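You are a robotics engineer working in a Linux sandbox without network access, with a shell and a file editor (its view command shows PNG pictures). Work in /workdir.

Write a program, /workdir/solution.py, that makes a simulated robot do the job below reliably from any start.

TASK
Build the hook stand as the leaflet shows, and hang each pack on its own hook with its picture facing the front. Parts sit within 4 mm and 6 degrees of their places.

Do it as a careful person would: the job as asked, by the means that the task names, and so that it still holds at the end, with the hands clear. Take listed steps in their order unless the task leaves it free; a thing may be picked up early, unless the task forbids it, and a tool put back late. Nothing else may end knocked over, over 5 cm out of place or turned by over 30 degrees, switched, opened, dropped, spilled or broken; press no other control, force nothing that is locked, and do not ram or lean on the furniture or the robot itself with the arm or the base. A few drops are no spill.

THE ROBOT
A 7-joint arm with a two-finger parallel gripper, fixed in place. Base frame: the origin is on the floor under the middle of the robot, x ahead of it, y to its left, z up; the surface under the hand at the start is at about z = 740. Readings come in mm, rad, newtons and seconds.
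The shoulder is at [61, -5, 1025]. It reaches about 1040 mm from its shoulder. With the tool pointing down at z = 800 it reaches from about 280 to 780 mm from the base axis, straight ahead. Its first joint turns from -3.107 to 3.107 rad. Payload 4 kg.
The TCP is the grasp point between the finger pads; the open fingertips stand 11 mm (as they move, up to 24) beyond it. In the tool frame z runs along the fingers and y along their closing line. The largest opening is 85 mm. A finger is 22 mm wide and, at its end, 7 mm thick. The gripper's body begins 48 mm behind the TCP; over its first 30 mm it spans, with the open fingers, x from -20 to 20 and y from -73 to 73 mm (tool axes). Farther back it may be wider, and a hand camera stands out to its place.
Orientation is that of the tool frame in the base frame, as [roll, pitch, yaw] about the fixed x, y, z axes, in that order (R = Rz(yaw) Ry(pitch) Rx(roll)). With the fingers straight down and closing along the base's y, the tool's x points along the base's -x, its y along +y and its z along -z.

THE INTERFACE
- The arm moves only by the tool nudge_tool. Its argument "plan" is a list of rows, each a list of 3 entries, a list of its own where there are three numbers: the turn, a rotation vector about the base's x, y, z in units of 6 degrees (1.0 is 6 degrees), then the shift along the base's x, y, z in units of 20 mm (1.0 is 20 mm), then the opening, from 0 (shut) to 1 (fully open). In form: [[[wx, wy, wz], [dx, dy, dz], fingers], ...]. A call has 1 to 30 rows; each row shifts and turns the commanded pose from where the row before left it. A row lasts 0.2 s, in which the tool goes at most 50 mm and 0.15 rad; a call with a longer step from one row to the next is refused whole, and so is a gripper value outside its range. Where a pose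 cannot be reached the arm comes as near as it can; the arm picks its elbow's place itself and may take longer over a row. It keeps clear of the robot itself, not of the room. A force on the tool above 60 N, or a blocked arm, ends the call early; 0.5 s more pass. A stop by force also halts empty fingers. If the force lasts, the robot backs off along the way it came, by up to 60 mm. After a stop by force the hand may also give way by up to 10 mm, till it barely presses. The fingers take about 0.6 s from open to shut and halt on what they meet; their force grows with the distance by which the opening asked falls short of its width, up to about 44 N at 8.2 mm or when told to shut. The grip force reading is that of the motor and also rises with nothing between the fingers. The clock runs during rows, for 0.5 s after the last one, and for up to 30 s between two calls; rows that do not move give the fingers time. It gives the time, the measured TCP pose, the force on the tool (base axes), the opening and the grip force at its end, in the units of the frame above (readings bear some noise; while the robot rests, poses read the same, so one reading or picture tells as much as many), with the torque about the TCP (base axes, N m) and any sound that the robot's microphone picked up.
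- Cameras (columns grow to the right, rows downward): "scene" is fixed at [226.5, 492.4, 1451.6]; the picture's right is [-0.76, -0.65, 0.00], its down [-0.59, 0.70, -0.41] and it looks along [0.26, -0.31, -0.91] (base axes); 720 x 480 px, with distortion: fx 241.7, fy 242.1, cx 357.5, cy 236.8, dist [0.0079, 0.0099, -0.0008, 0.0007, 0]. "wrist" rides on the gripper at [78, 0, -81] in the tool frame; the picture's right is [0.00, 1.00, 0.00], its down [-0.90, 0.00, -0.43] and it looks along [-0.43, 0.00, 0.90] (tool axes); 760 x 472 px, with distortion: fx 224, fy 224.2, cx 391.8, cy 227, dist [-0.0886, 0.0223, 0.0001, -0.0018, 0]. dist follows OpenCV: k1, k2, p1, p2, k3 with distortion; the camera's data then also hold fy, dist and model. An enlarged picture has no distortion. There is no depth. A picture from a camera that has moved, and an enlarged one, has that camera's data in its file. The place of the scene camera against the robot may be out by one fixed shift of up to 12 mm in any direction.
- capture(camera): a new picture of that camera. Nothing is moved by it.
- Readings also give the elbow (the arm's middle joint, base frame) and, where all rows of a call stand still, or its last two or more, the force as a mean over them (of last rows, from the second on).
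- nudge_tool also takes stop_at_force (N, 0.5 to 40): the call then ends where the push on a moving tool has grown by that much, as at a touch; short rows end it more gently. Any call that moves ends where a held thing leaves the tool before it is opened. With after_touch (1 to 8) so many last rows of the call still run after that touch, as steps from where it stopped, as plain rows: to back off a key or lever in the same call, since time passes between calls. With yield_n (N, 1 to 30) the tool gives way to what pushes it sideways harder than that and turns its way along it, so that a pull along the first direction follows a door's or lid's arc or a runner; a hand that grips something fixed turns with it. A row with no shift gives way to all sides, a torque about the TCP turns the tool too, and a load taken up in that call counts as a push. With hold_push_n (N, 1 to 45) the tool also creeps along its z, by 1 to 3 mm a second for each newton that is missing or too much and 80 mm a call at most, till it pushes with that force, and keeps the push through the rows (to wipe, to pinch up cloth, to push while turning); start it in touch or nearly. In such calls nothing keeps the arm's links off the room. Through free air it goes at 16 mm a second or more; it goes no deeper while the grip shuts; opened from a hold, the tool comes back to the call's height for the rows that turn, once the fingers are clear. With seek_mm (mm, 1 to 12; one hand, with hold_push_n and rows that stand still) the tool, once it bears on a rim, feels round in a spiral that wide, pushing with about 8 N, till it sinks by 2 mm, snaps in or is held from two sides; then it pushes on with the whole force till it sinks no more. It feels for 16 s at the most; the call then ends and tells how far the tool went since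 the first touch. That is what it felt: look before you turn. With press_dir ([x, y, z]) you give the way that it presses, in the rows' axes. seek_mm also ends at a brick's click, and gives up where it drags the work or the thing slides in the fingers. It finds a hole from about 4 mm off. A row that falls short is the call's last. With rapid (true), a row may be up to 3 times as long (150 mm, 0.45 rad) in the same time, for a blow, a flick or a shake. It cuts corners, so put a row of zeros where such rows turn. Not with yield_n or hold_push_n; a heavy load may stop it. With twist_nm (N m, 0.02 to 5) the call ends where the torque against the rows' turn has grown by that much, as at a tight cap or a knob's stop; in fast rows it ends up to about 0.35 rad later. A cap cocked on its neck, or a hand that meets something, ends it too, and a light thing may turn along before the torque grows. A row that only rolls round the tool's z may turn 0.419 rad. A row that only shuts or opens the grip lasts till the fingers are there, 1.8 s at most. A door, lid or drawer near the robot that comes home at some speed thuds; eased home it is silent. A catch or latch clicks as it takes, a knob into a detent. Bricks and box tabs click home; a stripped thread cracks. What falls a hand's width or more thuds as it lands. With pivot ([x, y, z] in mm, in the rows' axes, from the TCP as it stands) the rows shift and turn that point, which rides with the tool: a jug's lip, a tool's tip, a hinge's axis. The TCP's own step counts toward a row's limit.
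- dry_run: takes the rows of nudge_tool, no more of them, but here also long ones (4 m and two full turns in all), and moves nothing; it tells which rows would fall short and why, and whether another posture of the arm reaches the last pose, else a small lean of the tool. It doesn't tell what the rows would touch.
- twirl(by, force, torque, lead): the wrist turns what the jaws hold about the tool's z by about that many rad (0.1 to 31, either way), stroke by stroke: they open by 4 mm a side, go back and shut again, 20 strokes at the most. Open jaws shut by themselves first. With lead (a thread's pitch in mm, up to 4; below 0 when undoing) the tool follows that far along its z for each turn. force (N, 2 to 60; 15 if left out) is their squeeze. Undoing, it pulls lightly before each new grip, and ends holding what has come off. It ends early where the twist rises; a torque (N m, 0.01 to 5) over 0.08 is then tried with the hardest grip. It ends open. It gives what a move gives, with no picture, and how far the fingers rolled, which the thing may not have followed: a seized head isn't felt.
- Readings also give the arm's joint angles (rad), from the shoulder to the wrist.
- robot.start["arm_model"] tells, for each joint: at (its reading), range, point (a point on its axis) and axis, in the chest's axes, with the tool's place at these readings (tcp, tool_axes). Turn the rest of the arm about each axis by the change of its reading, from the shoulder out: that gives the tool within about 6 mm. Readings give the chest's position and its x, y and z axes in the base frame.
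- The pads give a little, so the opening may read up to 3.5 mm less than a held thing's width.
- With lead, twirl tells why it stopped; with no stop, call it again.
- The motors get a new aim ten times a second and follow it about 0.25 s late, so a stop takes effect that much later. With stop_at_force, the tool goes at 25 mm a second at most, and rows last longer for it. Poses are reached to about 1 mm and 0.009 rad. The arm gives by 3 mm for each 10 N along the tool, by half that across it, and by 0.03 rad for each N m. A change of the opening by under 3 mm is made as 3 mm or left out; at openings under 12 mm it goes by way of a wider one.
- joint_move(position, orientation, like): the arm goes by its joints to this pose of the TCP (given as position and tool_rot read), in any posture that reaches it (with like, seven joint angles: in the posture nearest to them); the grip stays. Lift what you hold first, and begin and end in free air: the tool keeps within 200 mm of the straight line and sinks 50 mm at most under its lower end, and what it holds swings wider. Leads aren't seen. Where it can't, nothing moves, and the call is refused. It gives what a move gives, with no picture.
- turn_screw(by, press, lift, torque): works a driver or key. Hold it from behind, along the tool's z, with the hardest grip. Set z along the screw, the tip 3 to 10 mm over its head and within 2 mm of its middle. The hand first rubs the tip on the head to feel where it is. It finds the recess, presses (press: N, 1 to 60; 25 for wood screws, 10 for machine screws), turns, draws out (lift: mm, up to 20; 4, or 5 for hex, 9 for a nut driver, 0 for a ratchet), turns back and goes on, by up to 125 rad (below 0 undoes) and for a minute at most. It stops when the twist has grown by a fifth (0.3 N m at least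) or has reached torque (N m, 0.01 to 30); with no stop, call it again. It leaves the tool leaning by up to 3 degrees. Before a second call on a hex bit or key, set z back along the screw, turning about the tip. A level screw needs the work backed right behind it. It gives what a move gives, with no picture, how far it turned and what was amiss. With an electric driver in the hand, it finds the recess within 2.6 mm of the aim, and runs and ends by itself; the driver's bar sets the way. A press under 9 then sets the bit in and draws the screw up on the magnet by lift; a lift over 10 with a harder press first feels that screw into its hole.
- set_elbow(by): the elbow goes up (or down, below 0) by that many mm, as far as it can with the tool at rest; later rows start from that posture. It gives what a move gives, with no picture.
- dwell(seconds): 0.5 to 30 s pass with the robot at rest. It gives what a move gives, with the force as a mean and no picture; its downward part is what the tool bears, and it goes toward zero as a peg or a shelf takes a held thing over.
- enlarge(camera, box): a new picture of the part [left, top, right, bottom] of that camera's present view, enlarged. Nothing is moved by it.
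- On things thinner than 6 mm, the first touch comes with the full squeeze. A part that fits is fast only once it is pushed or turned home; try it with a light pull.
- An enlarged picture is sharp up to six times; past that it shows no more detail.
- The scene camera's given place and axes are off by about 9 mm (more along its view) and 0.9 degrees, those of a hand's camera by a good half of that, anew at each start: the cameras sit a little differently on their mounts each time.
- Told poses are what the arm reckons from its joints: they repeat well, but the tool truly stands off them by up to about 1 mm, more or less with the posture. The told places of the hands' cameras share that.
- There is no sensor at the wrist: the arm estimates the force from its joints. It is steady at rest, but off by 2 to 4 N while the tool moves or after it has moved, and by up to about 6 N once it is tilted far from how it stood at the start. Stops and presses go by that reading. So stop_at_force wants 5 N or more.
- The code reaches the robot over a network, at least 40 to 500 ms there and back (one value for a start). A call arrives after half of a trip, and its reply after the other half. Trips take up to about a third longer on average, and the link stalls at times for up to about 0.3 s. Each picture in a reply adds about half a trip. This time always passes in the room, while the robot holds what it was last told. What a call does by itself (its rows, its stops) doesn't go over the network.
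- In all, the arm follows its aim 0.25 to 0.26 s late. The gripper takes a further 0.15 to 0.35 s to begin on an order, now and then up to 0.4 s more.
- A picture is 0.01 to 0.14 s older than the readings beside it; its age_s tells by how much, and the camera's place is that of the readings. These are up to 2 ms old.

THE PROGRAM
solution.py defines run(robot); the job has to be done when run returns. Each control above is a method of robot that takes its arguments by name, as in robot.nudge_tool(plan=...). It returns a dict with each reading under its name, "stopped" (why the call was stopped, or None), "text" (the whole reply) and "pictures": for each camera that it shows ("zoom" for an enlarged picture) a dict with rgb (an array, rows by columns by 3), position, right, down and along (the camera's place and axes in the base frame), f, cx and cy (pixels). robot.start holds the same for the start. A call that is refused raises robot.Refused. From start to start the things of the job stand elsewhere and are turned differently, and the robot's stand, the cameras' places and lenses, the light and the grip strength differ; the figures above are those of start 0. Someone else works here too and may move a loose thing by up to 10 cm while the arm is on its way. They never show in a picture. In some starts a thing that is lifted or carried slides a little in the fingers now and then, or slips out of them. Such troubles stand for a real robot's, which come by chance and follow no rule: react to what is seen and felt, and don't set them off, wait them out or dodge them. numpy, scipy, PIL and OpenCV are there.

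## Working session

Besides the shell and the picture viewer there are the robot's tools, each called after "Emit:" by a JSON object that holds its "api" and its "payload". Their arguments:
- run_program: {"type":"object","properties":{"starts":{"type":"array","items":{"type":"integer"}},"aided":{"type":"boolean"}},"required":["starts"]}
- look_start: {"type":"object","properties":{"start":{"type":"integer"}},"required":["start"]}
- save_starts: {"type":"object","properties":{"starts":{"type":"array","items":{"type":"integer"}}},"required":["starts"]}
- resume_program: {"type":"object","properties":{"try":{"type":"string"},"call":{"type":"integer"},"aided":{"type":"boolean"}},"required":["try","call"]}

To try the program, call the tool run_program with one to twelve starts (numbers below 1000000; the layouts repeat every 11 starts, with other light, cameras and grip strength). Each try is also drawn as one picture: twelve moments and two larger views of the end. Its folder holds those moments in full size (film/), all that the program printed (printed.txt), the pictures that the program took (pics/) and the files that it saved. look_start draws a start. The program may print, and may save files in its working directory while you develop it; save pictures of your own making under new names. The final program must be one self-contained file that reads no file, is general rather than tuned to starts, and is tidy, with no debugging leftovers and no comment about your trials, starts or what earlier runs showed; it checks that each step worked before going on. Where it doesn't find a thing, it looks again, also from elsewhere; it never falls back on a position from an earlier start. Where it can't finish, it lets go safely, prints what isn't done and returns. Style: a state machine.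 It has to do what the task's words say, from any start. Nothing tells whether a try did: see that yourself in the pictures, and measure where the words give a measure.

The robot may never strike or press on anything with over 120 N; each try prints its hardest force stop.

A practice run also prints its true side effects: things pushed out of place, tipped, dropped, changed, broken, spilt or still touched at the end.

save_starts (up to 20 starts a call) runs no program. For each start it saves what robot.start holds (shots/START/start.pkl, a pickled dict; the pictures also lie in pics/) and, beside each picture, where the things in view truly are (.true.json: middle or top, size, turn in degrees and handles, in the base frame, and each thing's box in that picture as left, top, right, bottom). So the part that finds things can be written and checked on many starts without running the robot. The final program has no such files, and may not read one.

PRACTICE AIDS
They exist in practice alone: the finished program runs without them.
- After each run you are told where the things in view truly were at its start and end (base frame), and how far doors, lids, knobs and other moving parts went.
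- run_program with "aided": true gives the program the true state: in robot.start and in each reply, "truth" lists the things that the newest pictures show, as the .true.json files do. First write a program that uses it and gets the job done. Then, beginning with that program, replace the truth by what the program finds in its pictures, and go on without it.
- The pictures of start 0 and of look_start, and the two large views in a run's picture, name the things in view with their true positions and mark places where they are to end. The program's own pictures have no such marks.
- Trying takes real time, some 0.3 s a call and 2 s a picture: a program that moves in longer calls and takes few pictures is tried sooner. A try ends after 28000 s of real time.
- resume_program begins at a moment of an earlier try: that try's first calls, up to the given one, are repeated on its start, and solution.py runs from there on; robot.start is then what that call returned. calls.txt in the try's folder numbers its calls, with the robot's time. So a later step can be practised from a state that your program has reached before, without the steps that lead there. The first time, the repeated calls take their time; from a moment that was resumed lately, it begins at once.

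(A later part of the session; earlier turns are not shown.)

```bash
cd /workdir; cat src/e_parts.py src/f_planner.py
```

```text
# ----------------------------------------------------------------------------- parts

# The tool's pose in the part's frame, the width held, the opening asked and a cost.
Grasp = collections.namedtuple("Grasp", "pose width ask cost")


def grasps(width, ask, points, spins, leans, depths, cost=0):
    """Grasps from the part's top, with the fingertips `depth` beyond each point."""
    found = []
    for (i, point), spin, lean, (j, depth) in itertools.product(
            enumerate(points), spins, leans, enumerate(depths)):
        pose = shift(*point) @ turn(Z_AXIS, spin) @ turn(Y_AXIS, lean) @ POINT_DOWN
        found.append(Grasp(pose @ shift(z=depth - fingertip(width)), width, ask,
                           cost + 12 * i + 15 * j + abs(lean) + 0.3 * max(lean, 0)))
    return found


class Rest:
    """A way for a thing to lie, known by a level patch of its colour."""

    def __init__(self, shape, tip, patch, length, width, turns, freedom):
        self.pose = tip @ shift(*-np.array(patch))
        self.height = -Body(shape, self.pose).lowest
        self.length, self.width, self.turns = length, width, turns
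        self.freedom = (freedom[0], freedom[0], 0, 0, 0, freedom[1])


class Kind:
    """What all parts of one sort share.

    paint: points that show the part's colour.  twins: turns that leave it the same.
    way_in: shifts from its place that lead it there.  press: how far past its place it is sent.
    play: how far it may sit off a seat, as shifts and turns about `pivot`.
    """

    def __init__(self, shape, paint=(), rests=(), grasps=(), twins=(np.eye(4),), way_in=(),
                 press=0.0, pivot=(0, 0, 0), play=()):
        self.pivot, self.play = shift(*pivot), play
        self.shape, self.paint, self.grasps, self.twins = shape, paint, grasps, twins
        self.rests = [Rest(shape, *rest) for rest in rests]
        self.way_in, self.press = [shift(*offset) for offset in way_in], press


UPRIGHT, HALF_TURN = np.eye(4), turn(Z_AXIS, 180)
FOOT_KIND = Kind(FOOT, grid(span(95, 10), [-48, -24], [10]),
                 [(UPRIGHT, (0, -36, 10), 201, 29, (0, 180), (15, 4))])
BLOCK_KIND = Kind(BLOCK, grid(span(125, 10), [-25], [8]),
                  [(UPRIGHT, (0, 0, 15), 265, 65, (0, 180), (15, 5))])
LEAFLET_KIND = Kind(LEAFLET, grid(span(200, 10), [2], [4]),
                    [(UPRIGHT, (0, 20, 5), 420, 30, (0, 180), (25, 4))])
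POST_KIND = Kind(
    POST,
    grasps=[grasp._replace(pose=turn(X_AXIS, end) @ grasp.pose) for end in (0, 180)
            for grasp in grasps(15, 0, [(0, 0, 57)], (0, 90, 180, 270), span(60, 10), (14, -1))],
    twins=[turn(Z_AXIS, spin) @ turn(X_AXIS, end)
           for spin in (0, 90, 180, 270) for end in (0, 180)],
    way_in=[(0, 0, 42), (0, 0, 0)], press=4.0, pivot=(0, 0, -60), play=(2, 2, 4, 2, 2, 2))
BAR_KIND = Kind(
    BAR, grid(span(120, 6), [0], [15]),
    [(UPRIGHT, (0, 0, 22), 254, 10, (0,), (8, 4))],
    grasps(8.5, 0, [(x, 0, 12) for x in (0, 36, -36)], (0, 180), span(30, 10), (9, 4)),
    twins=[UPRIGHT, HALF_TURN], way_in=[(0, 0, 31), (0, 0, 0)], press=4.0,
    play=(5, 5, 5, 1.5, 1.5, 1.5))
HOOK_KIND = Kind(
    HOOK, grasps=grasps(14, 0, [(0, 0, -9)], (0, 180), span(40, 10), (10, 5)),
    way_in=[(0, -3, 38), (0, -3, 23.5), (0, -0.2, 23.5), (0, -0.2, 0)], press=2.0,
    play=(5, 3, 3, 3, 2, 2))
PACK_KIND = Kind(
    PACK, grid([-19, 19], [0], [80, 89, 99]),
    [(UPRIGHT, (0, 0, 75), 46, 22, (0, 45, 90, 135), (20, 24))],
    grasps(46, 43, [(0, 0, 62)], (90, 270), span(50, 10), (6, -5)),
    way_in=[(0, -53, 7), (0, -30, 7), (0, -20, 4), (0, 0, 3.5), (0, 0, 0.5)],
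    pivot=(0, 0, 94), play=(5, 10, 4, 4, 3, 6))

# Places as the leaflet shows them, and where the block holds its parts.
SOCKETS = [shift(x, 35, 87) for x in (-115, 115)]
BAR_PLACE = shift(0, 35, 142)
NOTCHES = [shift(x, 0, 24) for x in (-72, 0, 72)]
ON_HOOK = shift(0, -33.5, -118.5)
CARD_CHROMA = np.array([0.17, 0.03, -0.2])
PACK_COLOURS = ["blue", "green", "purple"]
BLOCK_HOLES = [shift(x, 0, 83) for x in (-64, -112)]
BLOCK_RAIL = [shift(x, 17, 48) for x in (-12.5, 45.5, 103.5)]


class Thing(Body):
    """Something on the bench; its pose is None while it is not found.

    holder: the thing that it stands in or hangs on.  slot: which of its kind's places it is for.
    """

    def __init__(self, name, kind, colour=None, slot=None):
        super().__init__(kind.shape, None)
        self.name, self.kind, self.colour, self.slot = name, kind, colour, slot
        self.holder = None
        self.facing_known = kind is not PACK_KIND
        self.tries = 0


class Bench:
    """All that is known about the things on the bench."""

    def __init__(self):
        self.foot = Thing("foot", FOOT_KIND, "yellow")
        self.block = Thing("hook block", BLOCK_KIND, "pine")
        self.posts = [Thing(f"post {i + 1}", POST_KIND) for i in range(2)]
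        self.bar = Thing("crossbar", BAR_KIND, "red", 0)
        self.hooks = [Thing(f"hook {i + 1}", HOOK_KIND) for i in range(3)]
        self.packs = [Thing(f"{colour} pack", PACK_KIND, colour, slot)
                      for slot, colour in enumerate(PACK_COLOURS)]
        self.steps = [self.posts, [self.bar], self.hooks, self.packs]
        self.parts = [part for step in self.steps for part in step]
        self.leaflets = []
        self.white = None

    def bodies(self, *but):
        return [thing for thing in (self.foot, self.block, *self.parts, *self.leaflets)
                if thing.pose is not None and thing not in but]

    def fitted(self, kind):
        return {part.slot: part for part in self.parts
                if part.kind is kind and part.holder is self.foot}

    def move(self, thing, pose):
        """Gives a thing a new pose; what it holds goes with it."""
        for part in self.parts:
            if part.holder is thing:
                part.pose = pose @ inverse(thing.pose) @ part.pose
        thing.pose = pose

    def free_slots(self, part):
        """The places that this part could go to now."""
        ready = {POST_KIND: [0, 1], BAR_KIND: [0] * (len(self.fitted(POST_KIND)) == 2),
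                 HOOK_KIND: [0, 1, 2] * len(self.fitted(BAR_KIND)),
                 PACK_KIND: [slot for slot in self.fitted(HOOK_KIND) if slot == part.slot]}
        return [slot for slot in ready[part.kind] if slot not in self.fitted(part.kind)]

    def drawn_place(self, kind, slot):
        """The place in the leaflet, in the foot's frame."""
        if kind is POST_KIND:
            return SOCKETS[slot]
        if kind is BAR_KIND:
            return BAR_PLACE
        return BAR_PLACE @ NOTCHES[slot] @ (ON_HOOK if kind is PACK_KIND else UPRIGHT)

    def support(self, kind, slot):
        """The thing by which a part is steered to its place."""
        if kind is PACK_KIND:
            return self.fitted(HOOK_KIND)[slot]
        return self.bar if kind is HOOK_KIND else self.foot

    def place(self, kind, slot):
        """Where the part has to go, given how the parts under it really sit."""
        drawn = self.foot.pose @ self.drawn_place(kind, slot)
        if kind is BAR_KIND:
            left, right = (carry(self.fitted(POST_KIND)[i].pose, [0, 0, 75]) for i in (0, 1))
            direction = math.degrees(math.atan2(*(right - left)[1::-1]))
            return shift(*(left + right)[:2] / 2, drawn[2, 3]) @ turn(Z_AXIS, direction)
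        if kind is HOOK_KIND:
            return self.bar.pose @ NOTCHES[slot]
        if kind is PACK_KIND:
            hook = self.support(kind, slot).pose
            wire = carry(hook, [0, -45, -26])
            return shift(*wire) @ turn(Z_AXIS, heading(hook)) @ shift(0, 45, 26) @ ON_HOOK
        return drawn

    def misfit(self, part):
        """Distance and angle between a part and its place in the leaflet."""
        drawn = Body(part.shape, self.foot.pose @ self.drawn_place(part.kind, part.slot))
        return np.linalg.norm(part.middle - drawn.middle), gap(part.pose, drawn.pose)[1]

    def way_out(self, part):
        """The part's poses from clear of its holder down to where it is."""
        if part.holder is self.foot:
            return [part.pose @ offset for offset in part.kind.way_in[:-1]] + [part.pose]
        return [shift(z=40 if part.holder else 20) @ part.pose, part.pose]


def tint(thing, body, pictures, others, white):
    """The share of the thing's painted points that show its colour with it at this pose."""
    points, values = carry(body.pose, thing.kind.paint), [np.zeros(0)]
    for picture in pictures:
        index = picture.unhidden(points, others)
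        if len(index):
            mask = picture.mask(thing.colour, white)
            values.append(sample(mask, picture.project(points[index])[None])[0])
    values = np.concatenate(values)
    return values.mean() if len(values) else 0.0


def sightings(thing, view, others, uncalibrated=False):
    """Yields each likely place of the thing on the bench top."""
    for rest in thing.kind.rests:
        for patch in view.patches(thing.colour, TABLE_Z + rest.height, rest.length, rest.width, 6):
            guesses = [Body(thing.shape, patch @ turn(Z_AXIS, angle) @ rest.pose)
                       for angle in rest.turns]
            freedom = (15, 15, 18, 1, 1, 4) if uncalibrated else rest.freedom
            found = max((locate(guess, patch, freedom, view.pictures, others)
                         for guess in guesses), key=lambda body: body.rating)
            if (found.rating > 0.5 and all(found.clearance(other) > -3 for other in others)
                    and tint(thing, found, view.pictures, others, view.white) > 0.5):
                yield found


def search(thing, view, others, uncalibrated=False):
    """The best sighting of the whole thing, or None."""
    best = None
    for found in sightings(thing, view, others, uncalibrated):
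        whole = any(picture.inside(picture.project(found.corners), -10).all()
                    for picture in view.pictures)
        if whole and (best is None or found.rating > best.rating):
            best = found
            if best.rating > 0.72:
                break
    return best


def search_leaflets(view, others):
    """The leaflets that face the robot; the hand has to keep clear of them."""
    leaflets, wood = [], view.share("wood", TABLE_Z)
    found = sightings(Thing("leaflet", LEAFLET_KIND, "pale"), view, others)
    for sheet in sorted(found, key=lambda body: -body.rating):
        before = carry(sheet.pose, grid(span(200, 10), [-12], [0]))
        if (sheet.rating > 0.6 and sheet.pose[:3, 1] @ (sheet.middle - SHOULDER) > 0
                and view.look_up(wood, before).mean() > 0.4
                and all(sheet.clearance(other) > 0 for other in leaflets)):
            leaflets.append(sheet)
    return leaflets


def front_share(pack, pictures, others, white):
    """Above a half where the pack's -y face is the one with the picture; None if unseen.

    The picture is printed on the pack's own colour, while the back is plain card.
    """
    def chroma(picture, points):
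        pixels = picture.project(points)[None]
        logs = np.log(np.mean(sample(picture.tone(1), pixels)[0] ** 2, axis=0) / white)
        return logs - logs.mean() - CARD_CHROMA

    clearest, share = 20.0, None
    for picture, side in itertools.product(pictures, (-1, 1)):
        face = carry(pack.pose, grid(span(15, 3), [11 * side], np.arange(36, 69, 3)))
        face = face[picture.unhidden(face, [pack, *others])]
        tab = carry(pack.pose, grid([-19, 19], [0], np.arange(78, 101, 2)))
        tab = tab[picture.unhidden(tab, others)]
        if len(face) > 50 and len(tab) > 4:
            sight = picture.eye - face.mean(0)
            height = 33 * side * (pack.pose[:3, 1] @ sight) * picture.focal / (sight @ sight)
            if height > clearest:
                own = chroma(picture, tab)
                coloured = np.clip(2.5 * (chroma(picture, face) @ own) / (own @ own), 0, 1)
                clearest, share = height, coloured if side < 0 else 1 - coloured
    return share


# -------------------------------------------------------------------------- planning

BACK_OFF = 70.0
# A way to move a part: the grasp, where to (a slot of the stand, or else a pose on the
# bench), which twin of the part goes there, and the openings to take and to leave it with.
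Plan = collections.namedtuple("Plan", "grasp slot spot twin take leave")
# What the hand is like on a journey: its opening, and a held body in the tool's frame.
Cargo = collections.namedtuple("Cargo", "opening load")


def moving_bodies(tool, cargo):
    hand = hand_at(tool, cargo.opening)
    return [hand, Body(cargo.load.shape, tool @ cargo.load.pose)] if cargo.load else [hand]


def room(movers, obstacles, enough=12.0):
    """The least gap between the moving bodies and the obstacles."""
    least = enough
    for mover in movers:
        lowest = mover.lowest
        least = min(least, lowest - TABLE_Z + 3)
        for obstacle in obstacles:
            if obstacle.highest > lowest - least:
                least = mover.clearance(obstacle, least)
            if least < 0:
                return least
    return least


def is_clear(path, cargo, obstacles, needed):
    return all(ease(tool) > -3 and room(moving_bodies(tool, cargo), obstacles, needed) >= needed
               for tool in [path[0], *subdivide(path, 16, 6)])


def within_reach(tool, by_leaning):
    """The pose drawn toward the robot, or leaned outward, until the arm reaches it."""
    for _ in range(60):
        if posture(tool)[1] < FULL_STRETCH - 4:
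            break
        here = shift(*tool[:3, 3]) @ turn(Z_AXIS, bearing(tool[:3, 3]))
        tool = here @ (turn(Y_AXIS, -1) if by_leaning else shift(-4)) @ inverse(here) @ tool
    return tool


def shortfall(tool, cargo, height):
    return height - min(body.lowest for body in moving_bodies(tool, cargo))


def hoist(tool, cargo, obstacles, height, needed):
    """A free path from this pose up to where the hand and its load are above `height`."""
    for slant, by_leaning in itertools.product((0, -0.4, 0.3), (False, True)):
        path = [tool]
        while len(path) < 16 and shortfall(path[-1], cargo, height) > 0.5:
            rise = min(25, shortfall(path[-1], cargo, height))
            outward = turn(Z_AXIS, bearing(path[-1][:3, 3]))[:2, 0]
            path.append(within_reach(shift(*slant * rise * outward, rise) @ path[-1], by_leaning))
        if is_clear(path, cargo, obstacles, needed):
            return path
    return None


def crossing(start, end, cargo, obstacles, height, needed):
    """A free path between two raised poses that keeps every joint within its range."""
    first, last = posture(start)[0], posture(end)[0]
    distance, _ = gap(start, end)
    count = math.ceil(max(distance / 35, np.abs(last - first).max() / 0.13, 1))
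    for inward in (0, 70, 150):
        path = [start]
        for share in np.arange(1, count) / count:
            tool = tool_at(first + share * (last - first))
            outward = turn(Z_AXIS, bearing(tool[:3, 3]))[:2, 0]
            tool = shift(*-inward * math.sin(math.pi * share) * outward,
                         max(0, shortfall(tool, cargo, height))) @ tool
            path.append(within_reach(tool, False))
        if is_clear(path + [end], cargo, obstacles, needed):
            return path + [end]
    return None


def route(start, end, cargo, obstacles):
    """Three paths, up, across and down, that lead from one pose to another; or None."""
    height = TABLE_Z + 195
    needed = min(room(moving_bodies(tool, cargo), obstacles, 9) for tool in (start, end)) - 1.5
    up, down = (hoist(tool, cargo, obstacles, height, needed) for tool in (start, end))
    across = up and down and crossing(up[-1], down[-1], cargo, obstacles, height, needed)
    return (up, across, down[::-1]) if across else None


def reach_cost(way, grasp):
    """How awkward it is for the arm to take a part along this way; inf where it cannot."""
    seat = way[-1] @ grasp.pose
    if seat[2, 2] > -0.45:
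        return math.inf
    margin = min(ease(seat), ease(way[0] @ grasp.pose), ease(seat @ shift(z=-BACK_OFF)))
    return 2 * max(0.0, 25 - margin) if margin > 0 else math.inf


def finger_room(part, way, grasp, obstacles):
    """The opening with which the hand can take or leave the part there, and the gap it has."""
    seat, seated = way[-1] @ grasp.pose, Body(part.shape, way[-1])
    shut = [hand_at(tool @ grasp.pose, grasp.width) for tool in [way[0], *subdivide(way, 12, 6)]]
    least, best = room(shut, obstacles, 6), (0.0, -math.inf)
    if shut[-1].lowest < TABLE_Z + 2 or least < 1.5:
        return best
    for spare in (22, 14, 8):
        opened = [hand_at(seat @ shift(z=-back), grasp.width + spare)
                  for back in np.linspace(0, BACK_OFF, 5)]
        free = min(least, room(opened, obstacles, 6), opened[0].clearance(seated, 6) + 1.5)
        if free > best[1] + 1:
            best = grasp.width + spare, free
        if free > least - 1:
            break
    return best


class Planner:
    """Chooses grasps that suit both where a part is and where it has to go."""

    def __init__(self, bench):
        self.bench = bench

    def way_in(self, part, slot, spot, twin):
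        """The poses that lead the part to a slot of the stand, or to a spot on the bench."""
        if slot is None:
            return [shift(z=25) @ spot, spot]
        place = self.bench.place(part.kind, slot)
        return [place @ offset @ twin for offset in part.kind.way_in]

    def goals(self, part):
        return [(slot, None, twin) for slot in self.bench.free_slots(part)
                for twin in part.kind.twins]

    def choose(self, part, goals, held=None, first_fit=False):
        """The best plan for one of the goals, or None.  `held` is a grasp already taken."""
        obstacles = self.bench.bodies(part)
        loose = [body for body in obstacles if getattr(body, "holder", None) is None
                 and body is not self.bench.foot]
        way_out = None if held else self.bench.way_out(part)
        ways = [self.way_in(part, *goal) for goal in goals]
        options = []
        for index, grasp in enumerate([held] if held else part.kind.grasps):
            taking = 0 if held else grasp.cost + reach_cost(way_out, grasp)
            if taking < math.inf:
                options += [(taking + reach_cost(way, grasp), index, number, grasp)
                            for number, way in enumerate(ways)]
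        best, lowest, takes = None, math.inf, {}
        for cost, index, number, grasp in sorted(options, key=lambda option: option[0])[:400]:
            if cost >= lowest or (best and first_fit):
                break
            if index not in takes:
                takes[index] = (0, 6) if held else finger_room(part, way_out, grasp, obstacles)
            take, spare = takes[index]
            if spare < 1.5:
                continue
            leave, free = finger_room(part, ways[number], grasp, obstacles)
            cost += 5 * (6 - spare) + 5 * (6 - free)
            if free < 1.5 or cost >= lowest:
                continue
            ends = [ways[number][0]] + ([] if held else [way_out[0]])
            cargo = Cargo(grasp.width, Body(part.shape, inverse(grasp.pose)))
            if (room([Body(part.shape, pose) for pose in ways[number]], loose) > 2
                    and all(hoist(end @ grasp.pose, cargo, obstacles, TABLE_Z + 195, 1.5)
                            for end in ends)):
                best, lowest = Plan(grasp, *goals[number], take, leave), cost
        return best

    def stopover(self, part, view, held=None):
        """A plan that sets the part down on a free spot from which it can go to its place."""
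        obstacles, wood = self.bench.bodies(part), view.share("wood", TABLE_Z)
        near = bearing(self.bench.foot.middle)
        spots = sorted(grid(span(45, 5), np.arange(380, 681, 30)),
                       key=lambda spot: abs(spot[0]) * 3 + abs(spot[1] - 500))
        goals = []
        for rest, (offset, radius) in itertools.product(part.kind.rests, spots):
            patch = around(near + offset, radius, TABLE_Z + rest.height)
            ground = grid(span(rest.width / 2 + 30, 6), span(rest.length / 2 + 20, 6), [0])
            body = Body(part.shape, patch @ turn(Z_AXIS, 90) @ rest.pose)
            if (len(goals) < 48 and view.look_up(wood, carry(patch, ground)).min() > 0.3
                    and all(body.clearance(other, 50) >= 50 for other in obstacles)):
                angles = range(0, 360, 30) if rest.length < 100 else (90, 270)
                goals += [(None, patch @ turn(Z_AXIS, angle) @ rest.pose, UPRIGHT)
                          for angle in angles]
        onward = []
        pose, holder = part.pose, part.holder
        for goal in goals:
            part.pose, part.holder = goal[1], None
            if self.choose(part, self.goals(part), first_fit=True):
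                onward.append(goal)
        part.pose, part.holder = pose, holder
        return self.choose(part, onward, held)


def viewpoints(body, camera_place, start, obstacles):
    """Poses from which the hand camera has a good view of the body, the best first."""
    rated, now = [], posture(start)[0]
    for roll, lean, farther in itertools.product(
            (180, 135, 225, 90, 270, 50, 310), (-20, 0, 20, 40), (0, 90)):
        tool = turn(Z_AXIS, bearing(body.middle)) @ turn(Y_AXIS, -lean) @ turn(Z_AXIS, roll)
        tool = tool @ POINT_DOWN
        sight = tool[:3, :3] @ [-0.14, 0, 0.99]
        eye = body.middle - (max(200, 2.0 * body.shape.radius) + farther) * sight
        tool[:3, 3] = eye - tool[:3, :3] @ camera_place[:3, 3]
        if ease(tool) > 8:
            cost = np.abs(posture(tool)[0] - now).max() * 15 + farther / 4 + abs(lean) / 4
            if body.shape is PACK:
                cost += 150 * max(0, 0.45 - abs(body.pose[:3, 1] @ sight))
            points = carry(body.pose, body.shape.points[::8])
            hidden = np.any([other.blocks(eye, points) for other in obstacles
                             if other is not body], axis=0)
            rated.append((cost + 100 * hidden.mean(), tool))
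    for _, tool in sorted(rated, key=lambda pair: pair[0]):
        if room([hand_at(tool, FULL_OPENING)], obstacles, 25) >= 25:
            yield tool
```

```bash
cd /workdir; cat dev/wrap.py dev/lib.py dev/mk.sh dev/t7.py dev/sheet.py; ls runs/010_start0 | head -100; wc runs/010_start0/log.txt
```

```text
# ======================= development wrapper =======================
import pickle, time, traceback, os
np.set_printoptions(precision=1, suppress=True, linewidth=200)
_LOG = open('log.txt', 'w'); _N = [0]; _TRUTH = {}
_print = print
def _log(*a): _print(*a, file=_LOG, flush=True)
def print(*a): _print(*a); _log('PRINT', *a)
class _Spy:
    def __init__(s, r): s.r = r; s.start = r.start; s.Refused = r.Refused; s.n = 0; s.t = 0
    def __getattr__(s, name):
        def call(**k):
            rep = getattr(s.r, name)(**k); s.n += 1
            if rep.get('truth'): _TRUTH['t'] = rep['truth']
            if 'position' in rep and name != 'enlarge':
                s.t = rep['time_s']
                T = shift(*rep['position']); T[:3, :3] = Rotation.from_euler('xyz', rep['tool_rot']).as_matrix()
                snd = [l for l in rep['text'].split('\n') if 'sound' in l.lower() or 'hear' in l.lower()]
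                _log(f"   #{s.n} t{s.t:.0f} {name[:5]} n{len(k.get('plan', []))} g{k.get('stop_at_force')} p{np.array(rep['position'])} F{np.array(rep['force'])} w{rep['grip_width']} f{rep['finger_force']} dq{np.abs(np.array(rep['joint angles']) - posture(T)[0]).max():.2f} e{ease(T):.0f}", rep['stopped'] or '', *snd)
            return rep
        return call
def _overlay(pic, body, others):
    im = pic.rgb[:, :, ::-1].copy()
    o = Outline(pic, body, others, 3000)
    for u in o.pixels: cv2.circle(im, (int(round(u[0] * 8)), int(round(u[1] * 8))), 7, (255, 255, 0), -1, 8, 3)
    return im
_measure = Job.measure
def _m(self, thing, frame, freedom, picture):
    f = _measure(self, thing, frame, freedom, picture); _N[0] += 1
    d = inverse(thing.pose) @ f.pose
    _log(f" m{_N[0]} {thing.name} r{f.rating:.2f} v{f.on_view:.0f} f{picture.focal:.0f} d{d[:3, 3]} {np.degrees(rotation_between(np.eye(4), d))} at{f.middle}")
    others = self.bench.bodies(thing)
    if picture.focal > 420 or f.rating < 0.6 or thing is self.part:
        cv2.imwrite(f'm{_N[0]:03d}.jpg', _overlay(picture, f, others), [1, 85])
    names = {id(v): k for k, v in globals().items() if isinstance(v, Shape)}
    if not hasattr(picture, 'tag'):
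        picture.tag = _N[0]; cv2.imwrite(f'p{_N[0]:03d}.jpg', picture.rgb[:, :, ::-1], [1, 97])
    pickle.dump(dict(pic=picture.tag, pose=picture.pose, focal=picture.focal, centre=picture.centre, tool=picture.hand.pose, width=self.arm.width, name=thing.name, shape=names[id(thing.shape)], guess=thing.pose, found=f.pose, rating=f.rating, frame=frame, freedom=freedom, white=self.bench.white, others=[(names[id(o.shape)], o.pose) for o in others]), open(f'm{_N[0]:03d}.pkl', 'wb'))
    return f
Job.measure = _m
_front = front_share
def front_share(*a):
    v = _front(*a); _log(' facing', a[0].name, v); return v
def _wrap(name):
    fn = getattr(Job, name)
    def w(self):
        t0 = time.process_time()
        _log(name.upper(), self.part.name if self.part else '')
        r = fn(self)
        if name == 'choose' and self.plan and self.part:
            g = self.plan.grasp
            _log(f'  plan {self.part.name} slot {self.plan.slot} lean {math.degrees(math.acos(min(1, abs(g.pose[2, 2])))):.0f} cost {g.cost} open {self.plan.take}/{self.plan.leave}')
        if name == 'calibrate': _log('  mount', self.camera.mount[:3, 3], np.degrees(rotation_between(np.eye(4), self.camera.mount)))
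        if name == 'survey':
            _log('  ', [(getattr(b, 'name', 'leaflet'), b.middle.round().tolist(), round(heading(b.pose))) for b in self.bench.bodies() if not getattr(b, 'holder', None)])
            pickle.dump(dict(white=self.view.white, pics=[dict(rgb=cv2.imencode('.jpg', p.rgb, [1, 97])[1], pose=p.pose, focal=p.focal, centre=p.centre, tool=p.hand.pose, width=self.arm.width) for p in self.view.pictures], bodies=[(b.name, b.pose, b.holder and b.holder.name, b.slot) for b in (self.bench.foot, self.bench.block, *self.bench.parts)], leaflets=[l.pose for l in self.bench.leaflets], truth=_TRUTH.get('t')), open(f'survey{self.robot.n}.pkl', 'wb'))
        if time.process_time() - t0 > 4: _log(f'  cpu {time.process_time() - t0:.1f}')
        return r
    setattr(Job, name, w)
for _s in State:
    if _s is not State.DONE: _wrap(_s.name.lower())
def run(robot):
    try: Job(_Spy(robot)).run()
    except Exception: _log(traceback.format_exc()); raise
import pickle,sys,time,glob
_src=''.join(open(f).read() for f in sorted(glob.glob('/workdir/src/*.py')))
exec(compile(_src,'all','exec'))
np.set_printoptions(precision=2,suppress=True,linewidth=180)
def tpose(t,off=(0,0,0)):
    return shift(t['centre'][0],t['centre'][1],t['foot_top_z'][0])@turn(Z_AXIS,t['yaw'])@shift(*off)
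def yaw_of(p): return math.degrees(math.atan2(p[1,0],p[0,0]))
def overlay(pic,bodies,others=()):
    im=pic.rgb[:,:,::-1].copy()
    for b in bodies:
        o=Outline(pic,b,[x for x in list(bodies)+list(others) if x is not b],4000)
        for u in o.pixels: cv2.circle(im,(int(round(u[0]*8)),int(round(u[1]*8))),6,(255,255,0),-1,8,3)
    return im
def sheet(ims,cols,sc,out='a'):
    ims=[cv2.resize(i,(int(760*sc),int(473*sc)),interpolation=cv2.INTER_AREA) for i in ims]
    while len(ims)%cols: ims.append(ims[0]*0)
    cv2.imwrite(f'/workdir/v/{out}.jpg',np.vstack([np.hstack(ims[i:i+cols]) for i in range(0,len(ims),cols)]),[1,92])
#!/bin/bash
cd /workdir; cat src/*.py dev/wrap.py > solution.py; python3 -m py_compile solution.py && python3 -m pyflakes solution.py 2>/dev/null | head
exec(open('/workdir/dev/lib.py').read())
NAMES={'foot':'stand foot','hook block':'hook block','crossbar':'crossbar','blue pack':'bag clip pack','green pack':'jar label pack','purple pack':'drying sachet pack'}
def bench_of(s):
    L=pickle.load(open(f'runs/008_start{s}/log.pkl','rb'))
    T={t['name']:t for l in L for t in l['truth']}
    B=Bench()
    for th in (B.foot,B.block,B.bar,*B.packs): th.pose=tpose(T[NAMES[th.name]])
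    for p,o in zip(B.posts+B.hooks,BLOCK_HOLES+BLOCK_RAIL): p.pose=B.block.pose@o; p.holder=B.block
    B.leaflets=[Body(LEAFLET,tpose(T['leaflet'],(0,-96,0)))]
    return B
def desc(part,plan,Pl):
    g=plan.grasp; lean=math.degrees(math.acos(abs(g.pose[2,2])))*-np.sign(g.pose[2,0])*np.sign(g.pose[2,2])
    w=Pl.way_in(part,plan.slot,plan.spot,plan.twin)
    return f"{part.name[:4]}{plan.slot} l{lean:.0f} c{g.cost:.0f} o{plan.take-g.width:.0f}/{plan.leave-g.width:.0f} e{ease(part.pose@g.pose):.0f}/{ease(w[0]@g.pose):.0f}"
if __name__=='__main__':
  for s in range(11):
    B=bench_of(s); Pl=Planner(B); line=f'{s}: '; t0=time.time()
    for part in B.parts:
        goals=Pl.goals(part); plan=Pl.choose(part,goals)
        if plan is None: line+=f'| {part.name[:4]} NONE '; slot,twin=goals[0][0],np.eye(4)
        else:
            slot=plan.slot; line+='| '+desc(part,plan,Pl)+' '
            g=plan.grasp; r=route(B.way_out(part)[0]@g.pose,Pl.way_in(part,plan.slot,None,plan.twin)[0]@g.pose,Cargo(g.width,Body(part.shape,inverse(g.pose))),B.bodies(part))
            if r is None: line+='NOROUTE '
        part.pose=B.place(part.kind,slot); part.slot=slot; part.holder=B.foot
    print(line,round(time.time()-t0,1),flush=True)
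import sys,cv2,numpy as np
# usage: sheet.py out cols scale flip files...
out,cols,sc,flip=sys.argv[1],int(sys.argv[2]),float(sys.argv[3]),int(sys.argv[4])
ims=[]
for f in sys.argv[5:]:
    im=cv2.imread(f)
    if im is None: im=np.zeros((472,760,3),np.uint8)
    if flip: im=im[::-1,::-1].copy()
    im=cv2.resize(im,(int(760*sc),int(473*sc)),interpolation=cv2.INTER_AREA)
    cv2.putText(im,f.split('/')[-1][:-4],(3,14),0,0.5,(0,255,255),1)
    ims.append(im)
while len(ims)%cols: ims.append(np.zeros_like(ims[0]))
cv2.imwrite('/workdir/v/'+out+'.jpg',np.vstack([np.hstack(ims[i:i+cols]) for i in range(0,len(ims),cols)]),[1,92])
calls.txt
film
film.png
log.txt
m001.pkl
m002.pkl
m003.jpg
m003.pkl
m004.pkl
m005.pkl
m006.pkl
m007.pkl
m008.pkl
m009.jpg
m009.pkl
m010.jpg
m010.pkl
m011.jpg
m011.pkl
m012.jpg
m012.pkl
m013.pkl
m014.jpg
m014.pkl
m015.pkl
m016.pkl
m017.pkl
m018.jpg
m018.pkl
m019.pkl
m020.jpg
m020.pkl
m021.jpg
m021.pkl
m022.pkl
m023.jpg
m023.pkl
m024.pkl
m025.jpg
m025.pkl
m026.pkl
m027.jpg
m027.pkl
m028.jpg
m028.pkl
m029.jpg
m029.pkl
m030.jpg
m030.pkl
m031.jpg
m031.pkl
m032.jpg
m032.pkl
m033.jpg
m033.pkl
m034.pkl
m035.jpg
m035.pkl
m036.pkl
m037.jpg
m037.pkl
m038.pkl
m039.jpg
m039.pkl
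m040.pkl
m041.jpg
m041.pkl
m042.pkl
m043.jpg
m043.pkl
m044.jpg
m044.pkl
m045.pkl
m046.jpg
m046.pkl
m047.jpg
m047.pkl
m048.pkl
m049.jpg
m049.pkl
m050.jpg
m050.pkl
m051.pkl
m052.pkl
m053.pkl
m054.pkl
m055.jpg
m055.pkl
m056.pkl
m057.jpg
m057.pkl
m058.jpg
m058.pkl
p001.jpg
p003.jpg
p004.jpg
p009.jpg
p010.jpg
p011.jpg
p012.jpg
  212  2720 14841 runs/010_start0/log.txt
```

```bash
cd /workdir; grep -v "^   #" runs/010_start0/log.txt | cut -c1-230; cat runs/010_start0/printed.txt | head -40
```

```text
FIND_FOOT 
CALIBRATE 
  mount [-4.2  7.1 -5.1] [ 0.   0.5 -0.2]
SURVEY 
   [('foot', [269.0, 478.0, 761.0], -40), ('hook block', [406.0, 276.0, 762.0], -117), ('crossbar', [168.0, 375.0, 753.0], 114), ('blue pack', [56.0, 543.0, 792.0], 145), ('green pack', [192.0, 656.0, 792.0], 130), ('purple pack',
  cpu 8.1
CHOOSE 
  plan post 1 slot 0 lean 0 cost 0.0 open 37/37
APPROACH post 1
 m1 foot r0.97 v917 f412 d[-1.5 -1.1  0. ] [-0. -0. -0.] at[267.1 478.2 761. ]
 m2 hook block r0.95 v486 f412 d[ 0.8 -1.   0. ] [ 0. -0. -0.] at[404.6 275.2 762.5]
 m3 post 1 r0.99 v161 f1013 d[ 0.1 -1.3  0.8] [ 0.1 -0.1 -0. ] at[433.4 333.1 823.8]
GRIP post 1
CARRY post 1
 m4 foot r0.94 v609 f412 d[-0.4 -0.5 -0. ] [-0.   0.  -0.3] at[268.3 477.8 761. ]
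 m5 crossbar r0.97 v508 f412 d[ 1.  -0.2 -0. ] [0.  0.  0.1] at[167.8 376.4 752.5]
 m6 blue pack r0.89 v362 f412 d[ 0.5 -0.4  0. ] [-0.  -0.  -0.3] at[ 55.5 543.1 792. ]
 m7 green pack r0.92 v268 f412 d[-0.  -0.4 -0. ] [-0.  -0.   0.9] at[191.9 656.2 792. ]
 m8 purple pack r0.91 v338 f412 d[ 0.7 -0.2  0. ] [-0.  -0.   0.3] at[ 66.  605.7 792. ]
INSERT post 1
 m9 post 1 r0.98 v178 f721 d[-1.2 -0.5  0.8] [ 0.3  0.2 -0. ] at[202.6 579.6 869.5]
 m10 foot r0.97 v766 f525 d[ 0.7 -0.3 -0. ] [-0.  0. -0.] at[269.3 477.3 761. ]
 m11 post 1 r0.95 v141 f716 d[ 0.6  0.  -1.9] [ 0.   1.4 -0. ] at[204.3 578.7 826.4]
RELEASE post 1
VERIFY post 1
 m12 post 1 r0.98 v161 f993 d[-0.4  0.4  2. ] [ 0.1 -0.5  0. ] at[204.3 579.  829. ]
CHOOSE post 1
  plan post 2 slot 1 lean 0 cost 0.0 open 37/37
APPROACH post 2
 m13 foot r0.96 v846 f412 d[-1.9 -1.4 -0. ] [0. 0. 0.] at[266.9 477.5 761. ]
 m14 post 2 r0.99 v162 f1013 d[ 0.1 -1.1  1.2] [ 0.1 -0.2  0.1] at[455.1 376.  824.2]
GRIP post 2
CARRY post 2
 m15 foot r0.98 v1000 f412 d[-0.7 -0.6 -0. ] [-0. -0. -0.] at[268.4 477.3 761. ]
 m16 hook block r0.84 v691 f412 d[ 0.6 -0.6 -0. ] [0. 0. 1.] at[405.  275.2 762.5]
 m17 crossbar r0.98 v795 f412 d[0.7 0.6 0. ] [ 0.  -0.   0.1] at[167.2 375.8 752.5]
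INSERT post 2
 m18 post 2 r0.98 v179 f721 d[-1.2 -0.4  0. ] [ 0.4  0.4 -0.1] at[378.7 430.5 869.1]
 m19 foot r0.98 v780 f415 d[-0.7 -0.8 -0. ] [ 0. -0. -0.] at[268.3 477.2 761. ]
 m20 post 2 r0.97 v140 f716 d[0.3 0.  0.1] [-0.1  0.  -0. ] at[378.6 429.9 828.4]
RELEASE post 2
VERIFY post 2
 m21 post 2 r0.98 v162 f994 d[-0.1  0.1  1.6] [0.2 0.1 0. ] at[378.6 429.5 828.6]
CHOOSE post 2
  plan crossbar slot 0 lean 0 cost 12.0 open 30.5/30.5
APPROACH crossbar
 m22 foot r0.98 v990 f412 d[-1.2  1.1 -0. ] [-0. -0. -0.] at[268.1 478.8 761. ]
 m23 crossbar r0.99 v599 f412 d[ 1.4  0.3 -0. ] [-0.   0.   0.1] at[167.2 376.5 752.5]
 m24 blue pack r0.93 v227 f412 d[ 1.4 -0.1 -0. ] [-0.   0.  -0.5] at[ 54.5 543.4 792. ]
 m25 crossbar r0.98 v774 f336 d[ 1.4  0.8 -0. ] [-0.   0.   0.1] at[166.7 376.4 752.5]
GRIP crossbar
CARRY crossbar
 m26 foot r0.98 v506 f412 d[0.6 0.8 0. ] [-0. -0.  0.] at[269.3 477.3 761. ]
INSERT crossbar
 m27 crossbar r0.91 v306 f258 d[-0.1  0.7 -9.5] [-0.  -4.4  0.2] at[290.6 506.  916.6]
 m28 foot r0.99 v550 f442 d[-0.5  0.8 -0. ] [-0.  -0.   0.1] at[268.5 478.1 761. ]
 m29 crossbar r0.94 v316 f283 d[0.6 0.  1.6] [-0.1 -5.1  0. ] at[291.5 507.2 901.8]
PRINT INSERT: the crossbar did not go home
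INSERT crossbar
 m30 crossbar r0.95 v317 f294 d[ 0.   0.1 -0.3] [-0.4 -0.1 -0.1] at[291.1 506.2 927.1]
 m31 foot r1.00 v568 f446 d[-0.2  0.2  0. ] [-0.  0. -0.] at[268.5 478.4 761. ]
 m32 crossbar r0.94 v315 f295 d[ 0.  -0.2  1. ] [ 0.3  0.2 -0. ] at[291.2 504.8 893.4]
RELEASE crossbar
VERIFY crossbar
 m33 crossbar r0.98 v591 f366 d[ 1.9 -0.1  0. ] [-0.2  0.2  0.1] at[292.3 504.1 894.5]
CHOOSE crossbar
  plan hook 3 slot 1 lean 10 cost 10.0 open 36/36
APPROACH hook 3
 m34 hook block r0.96 v646 f412 d[ 0.7 -1.6 -0. ] [ 0. -0.  0.] at[404.  275.6 762.5]
 m35 hook 3 r0.88 v430 f1221 d[ 0.4 -0.9 -0. ] [-0.2  0.4 -0.6] at[346.8 189.4 772.1]
CHOOSE hook 3
  plan hook 2 slot 1 lean 0 cost 0.0 open 36/36
APPROACH hook 2
 m36 hook block r0.99 v539 f412 d[ 1.5 -0.1 -0. ] [0. 0. 0.] at[405.  274.2 762.5]
 m37 hook 2 r0.46 v395 f1260 d[ 1.  -0.  -2.1] [-0.9  2.   1.6] at[372.9 239.7 770.4]
PRINT APPROACH: the hook 2 is not where it was
SURVEY hook 2
   [('foot', [269.0, 478.0, 761.0], -40), ('hook block', [406.0, 276.0, 762.0], -117), ('blue pack', [56.0, 543.0, 792.0], 145), ('green pack', [192.0, 656.0, 792.0], 130), ('purple pack', [66.0, 605.0, 792.0], 130), ('leaflet', [
CHOOSE hook 2
  plan hook 1 slot 1 lean 0 cost 0.0 open 36/36
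APPROACH hook 1
 m38 hook block r1.00 v722 f412 d[ 1.4 -0.1 -0. ] [ 0.  0. -0.] at[405.1 274.3 762.5]
 m39 hook 1 r0.61 v402 f1251 d[ 1.   0.5 -2. ] [-1.2  2.3  0.5] at[399.7 291.9 770.6]
GRIP hook 1
CARRY hook 1
 m40 foot r0.98 v739 f412 d[1.3 0.2 0. ] [-0. -0. -0.] at[269.7 477.7 761. ]
INSERT hook 1
 m41 hook 1 r0.66 v370 f950 d[-1.   1.3  0.5] [-0.5 -4.8 -0.3] at[271.5 479.8 928.9]
 m42 crossbar r0.93 v467 f256 d[0.5 0.5 0. ] [ 0.   0.  -0.1] at[293.  504.2 894.5]
 m43 hook 1 r0.68 v347 f945 d[ 1.  -0.1  1.7] [-0.1  0.  -0. ] at[274.3 480.7 891.2]
RELEASE hook 1
VERIFY hook 1
 m44 hook 1 r0.71 v408 f1216 d[ 0.3 -0.7 -0. ] [ 1.5 -0.9  0.5] at[273.8 480.4 889.3]
CHOOSE hook 1
  plan hook 2 slot 0 lean 0 cost 0.0 open 36/36
APPROACH hook 2
 m45 hook block r0.98 v876 f412 d[ 1.  -2.1 -0. ] [0.  0.  0.1] at[403.5 275.5 762.5]
 m46 hook 2 r0.83 v398 f1249 d[ 0.2 -1.1  0.1] [ 0.2 -0.2 -0.3] at[372.7 241.2 772. ]
CHOOSE hook 2
 m47 green pack r0.96 v344 f982 d[-0.9 -0.5  0. ] [-0.  -0.   0.7] at[192.5 655.6 792. ]
 facing green pack 0.13319232046135288
  plan green pack slot 1 lean 0 cost 0.0 open 68/68
APPROACH green pack
 m48 foot r0.91 v533 f412 d[ 0.7 -1.4 -0. ] [ 0.  -0.  -0.1] at[268.9 477.  761. ]
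 m49 green pack r0.91 v259 f412 d[-0.7  0.8 -0. ] [-0.  -0.  -0.1] at[192.7 656.6 792. ]
 m50 green pack r0.89 v277 f950 d[-0.7  0.5 -0. ] [-0.  0. -0.] at[192.5 656.5 792. ]
 facing green pack 0.8766449701054505
GRIP green pack
CARRY green pack
 m51 foot r0.98 v956 f412 d[-0.6 -0.7 -0. ] [-0. -0.  0.] at[268.4 478.3 761. ]
 m52 hook block r0.95 v683 f412 d[-0.3 -1.4  0. ] [-0.  -0.   0.3] at[404.6 276.4 762.5]
 m53 blue pack r0.84 v413 f412 d[ 1.4 -0.4  0. ] [ 0.  -0.   0.5] at[ 54.8 543.7 792. ]
 m54 purple pack r0.93 v318 f412 d[ 1.4 -0.1  0. ] [0.  0.  0.6] at[ 65.5 606.2 792. ]
INSERT green pack
 m55 green pack r0.86 v338 f623 d[-2.5  1.  -0.8] [ 1.5  0.3 -0.4] at[236. 438. 844.]
 m56 hook 1 r0.85 v384 f315 d[-1.4 -0.1 -1.2] [ 1.1  1.5 -0.6] at[272.3 482.  887.5]
 m57 green pack r0.97 v158 f621 d[ 0.5 -1.9 -1.4] [-0.5 -0.2  0.1] at[269.5 478.2 835.7]
RELEASE green pack
VERIFY green pack
 m58 green pack r0.91 v216 f925 d[ 0.3  3.3 -0.8] [ 1.  -0.3  0.9] at[271.7 481.5 836.1]
CHOOSE green pack
REVIEW 
PARK 
PRINT Not in place: hook 2, hook 3, blue pack, purple pack
INSERT: the crossbar did not go home
APPROACH: the hook 2 is not where it was
Not in place: hook 2, hook 3, blue pack, purple pack
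```

```bash
cd /workdir; python3 dev/sheet.py a 3 0.62 0 runs/010_start0/m0{27,29,35,37,39,41,44,46,56}.jpg; grep -n -A12 "^GRIP crossbar" runs/010_start0/log.txt | cut -c1-200; tail -5 runs/010_start0/calls.txt
```

```text
88:GRIP crossbar
89-   #64 t142 nudge n3 gNone p[151.6 409.4 812.4] F[-0.7  1.5  1.7] w30.8 f0.1 dq0.56 e38 
90-   #65 t145 nudge n8 g12 p[151.5 409.5 767.7] F[-1.5 -0.6  2.2] w30.8 f0.1 dq0.60 e24 
91-   #66 t146 nudge n2 gNone p[151.6 409.5 767.9] F[-1.7 -0.7  2.1] w8.0 f44.0 dq0.60 e24 
92-   #67 t149 nudge n5 g25 p[152.3 409.3 787.4] F[0.6 0.6 0.2] w8.0 f43.8 dq0.59 e29 
93-CARRY crossbar
94-   #68 t156 nudge n30 gNone p[247.5 462.9 965.7] F[-2.  -1.7 -0.2] w8.0 f44.2 dq0.28 e89 
95-   #69 t160 nudge n17 gNone p[318.1 480.5 962.7] F[-0.5 -0.3  0. ] w8.0 f44.0 dq0.00 e81 
96- m26 foot r0.98 v506 f412 d[0.6 0.8 0. ] [-0. -0.  0.] at[269.3 477.3 761. ]
97-   #71 t162 nudge n4 gNone p[318.4 481.3 940.9] F[-0.6  1.6 -0.9] w8.0 f43.2 dq0.00 e88 
98-INSERT crossbar
99- m27 crossbar r0.91 v306 f258 d[-0.1  0.7 -9.5] [-0.  -4.4  0.2] at[290.6 506.  916.6]
100- m28 foot r0.99 v550 f442 d[-0.5  0.8 -0. ] [-0.  -0.   0.1] at[268.5 478.1 761. ]
142 316.5 s enlarge
143 318.4 s nudge_tool
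144 321.2 s nudge_tool
145 321.6 s enlarge
146 325.7 s nudge_tool[ WARN:0@0.033] global loadsave.cpp:275 findDecoder imread_('runs/010_start0/m056.jpg'): can't open/read file: check file path/integrity
```

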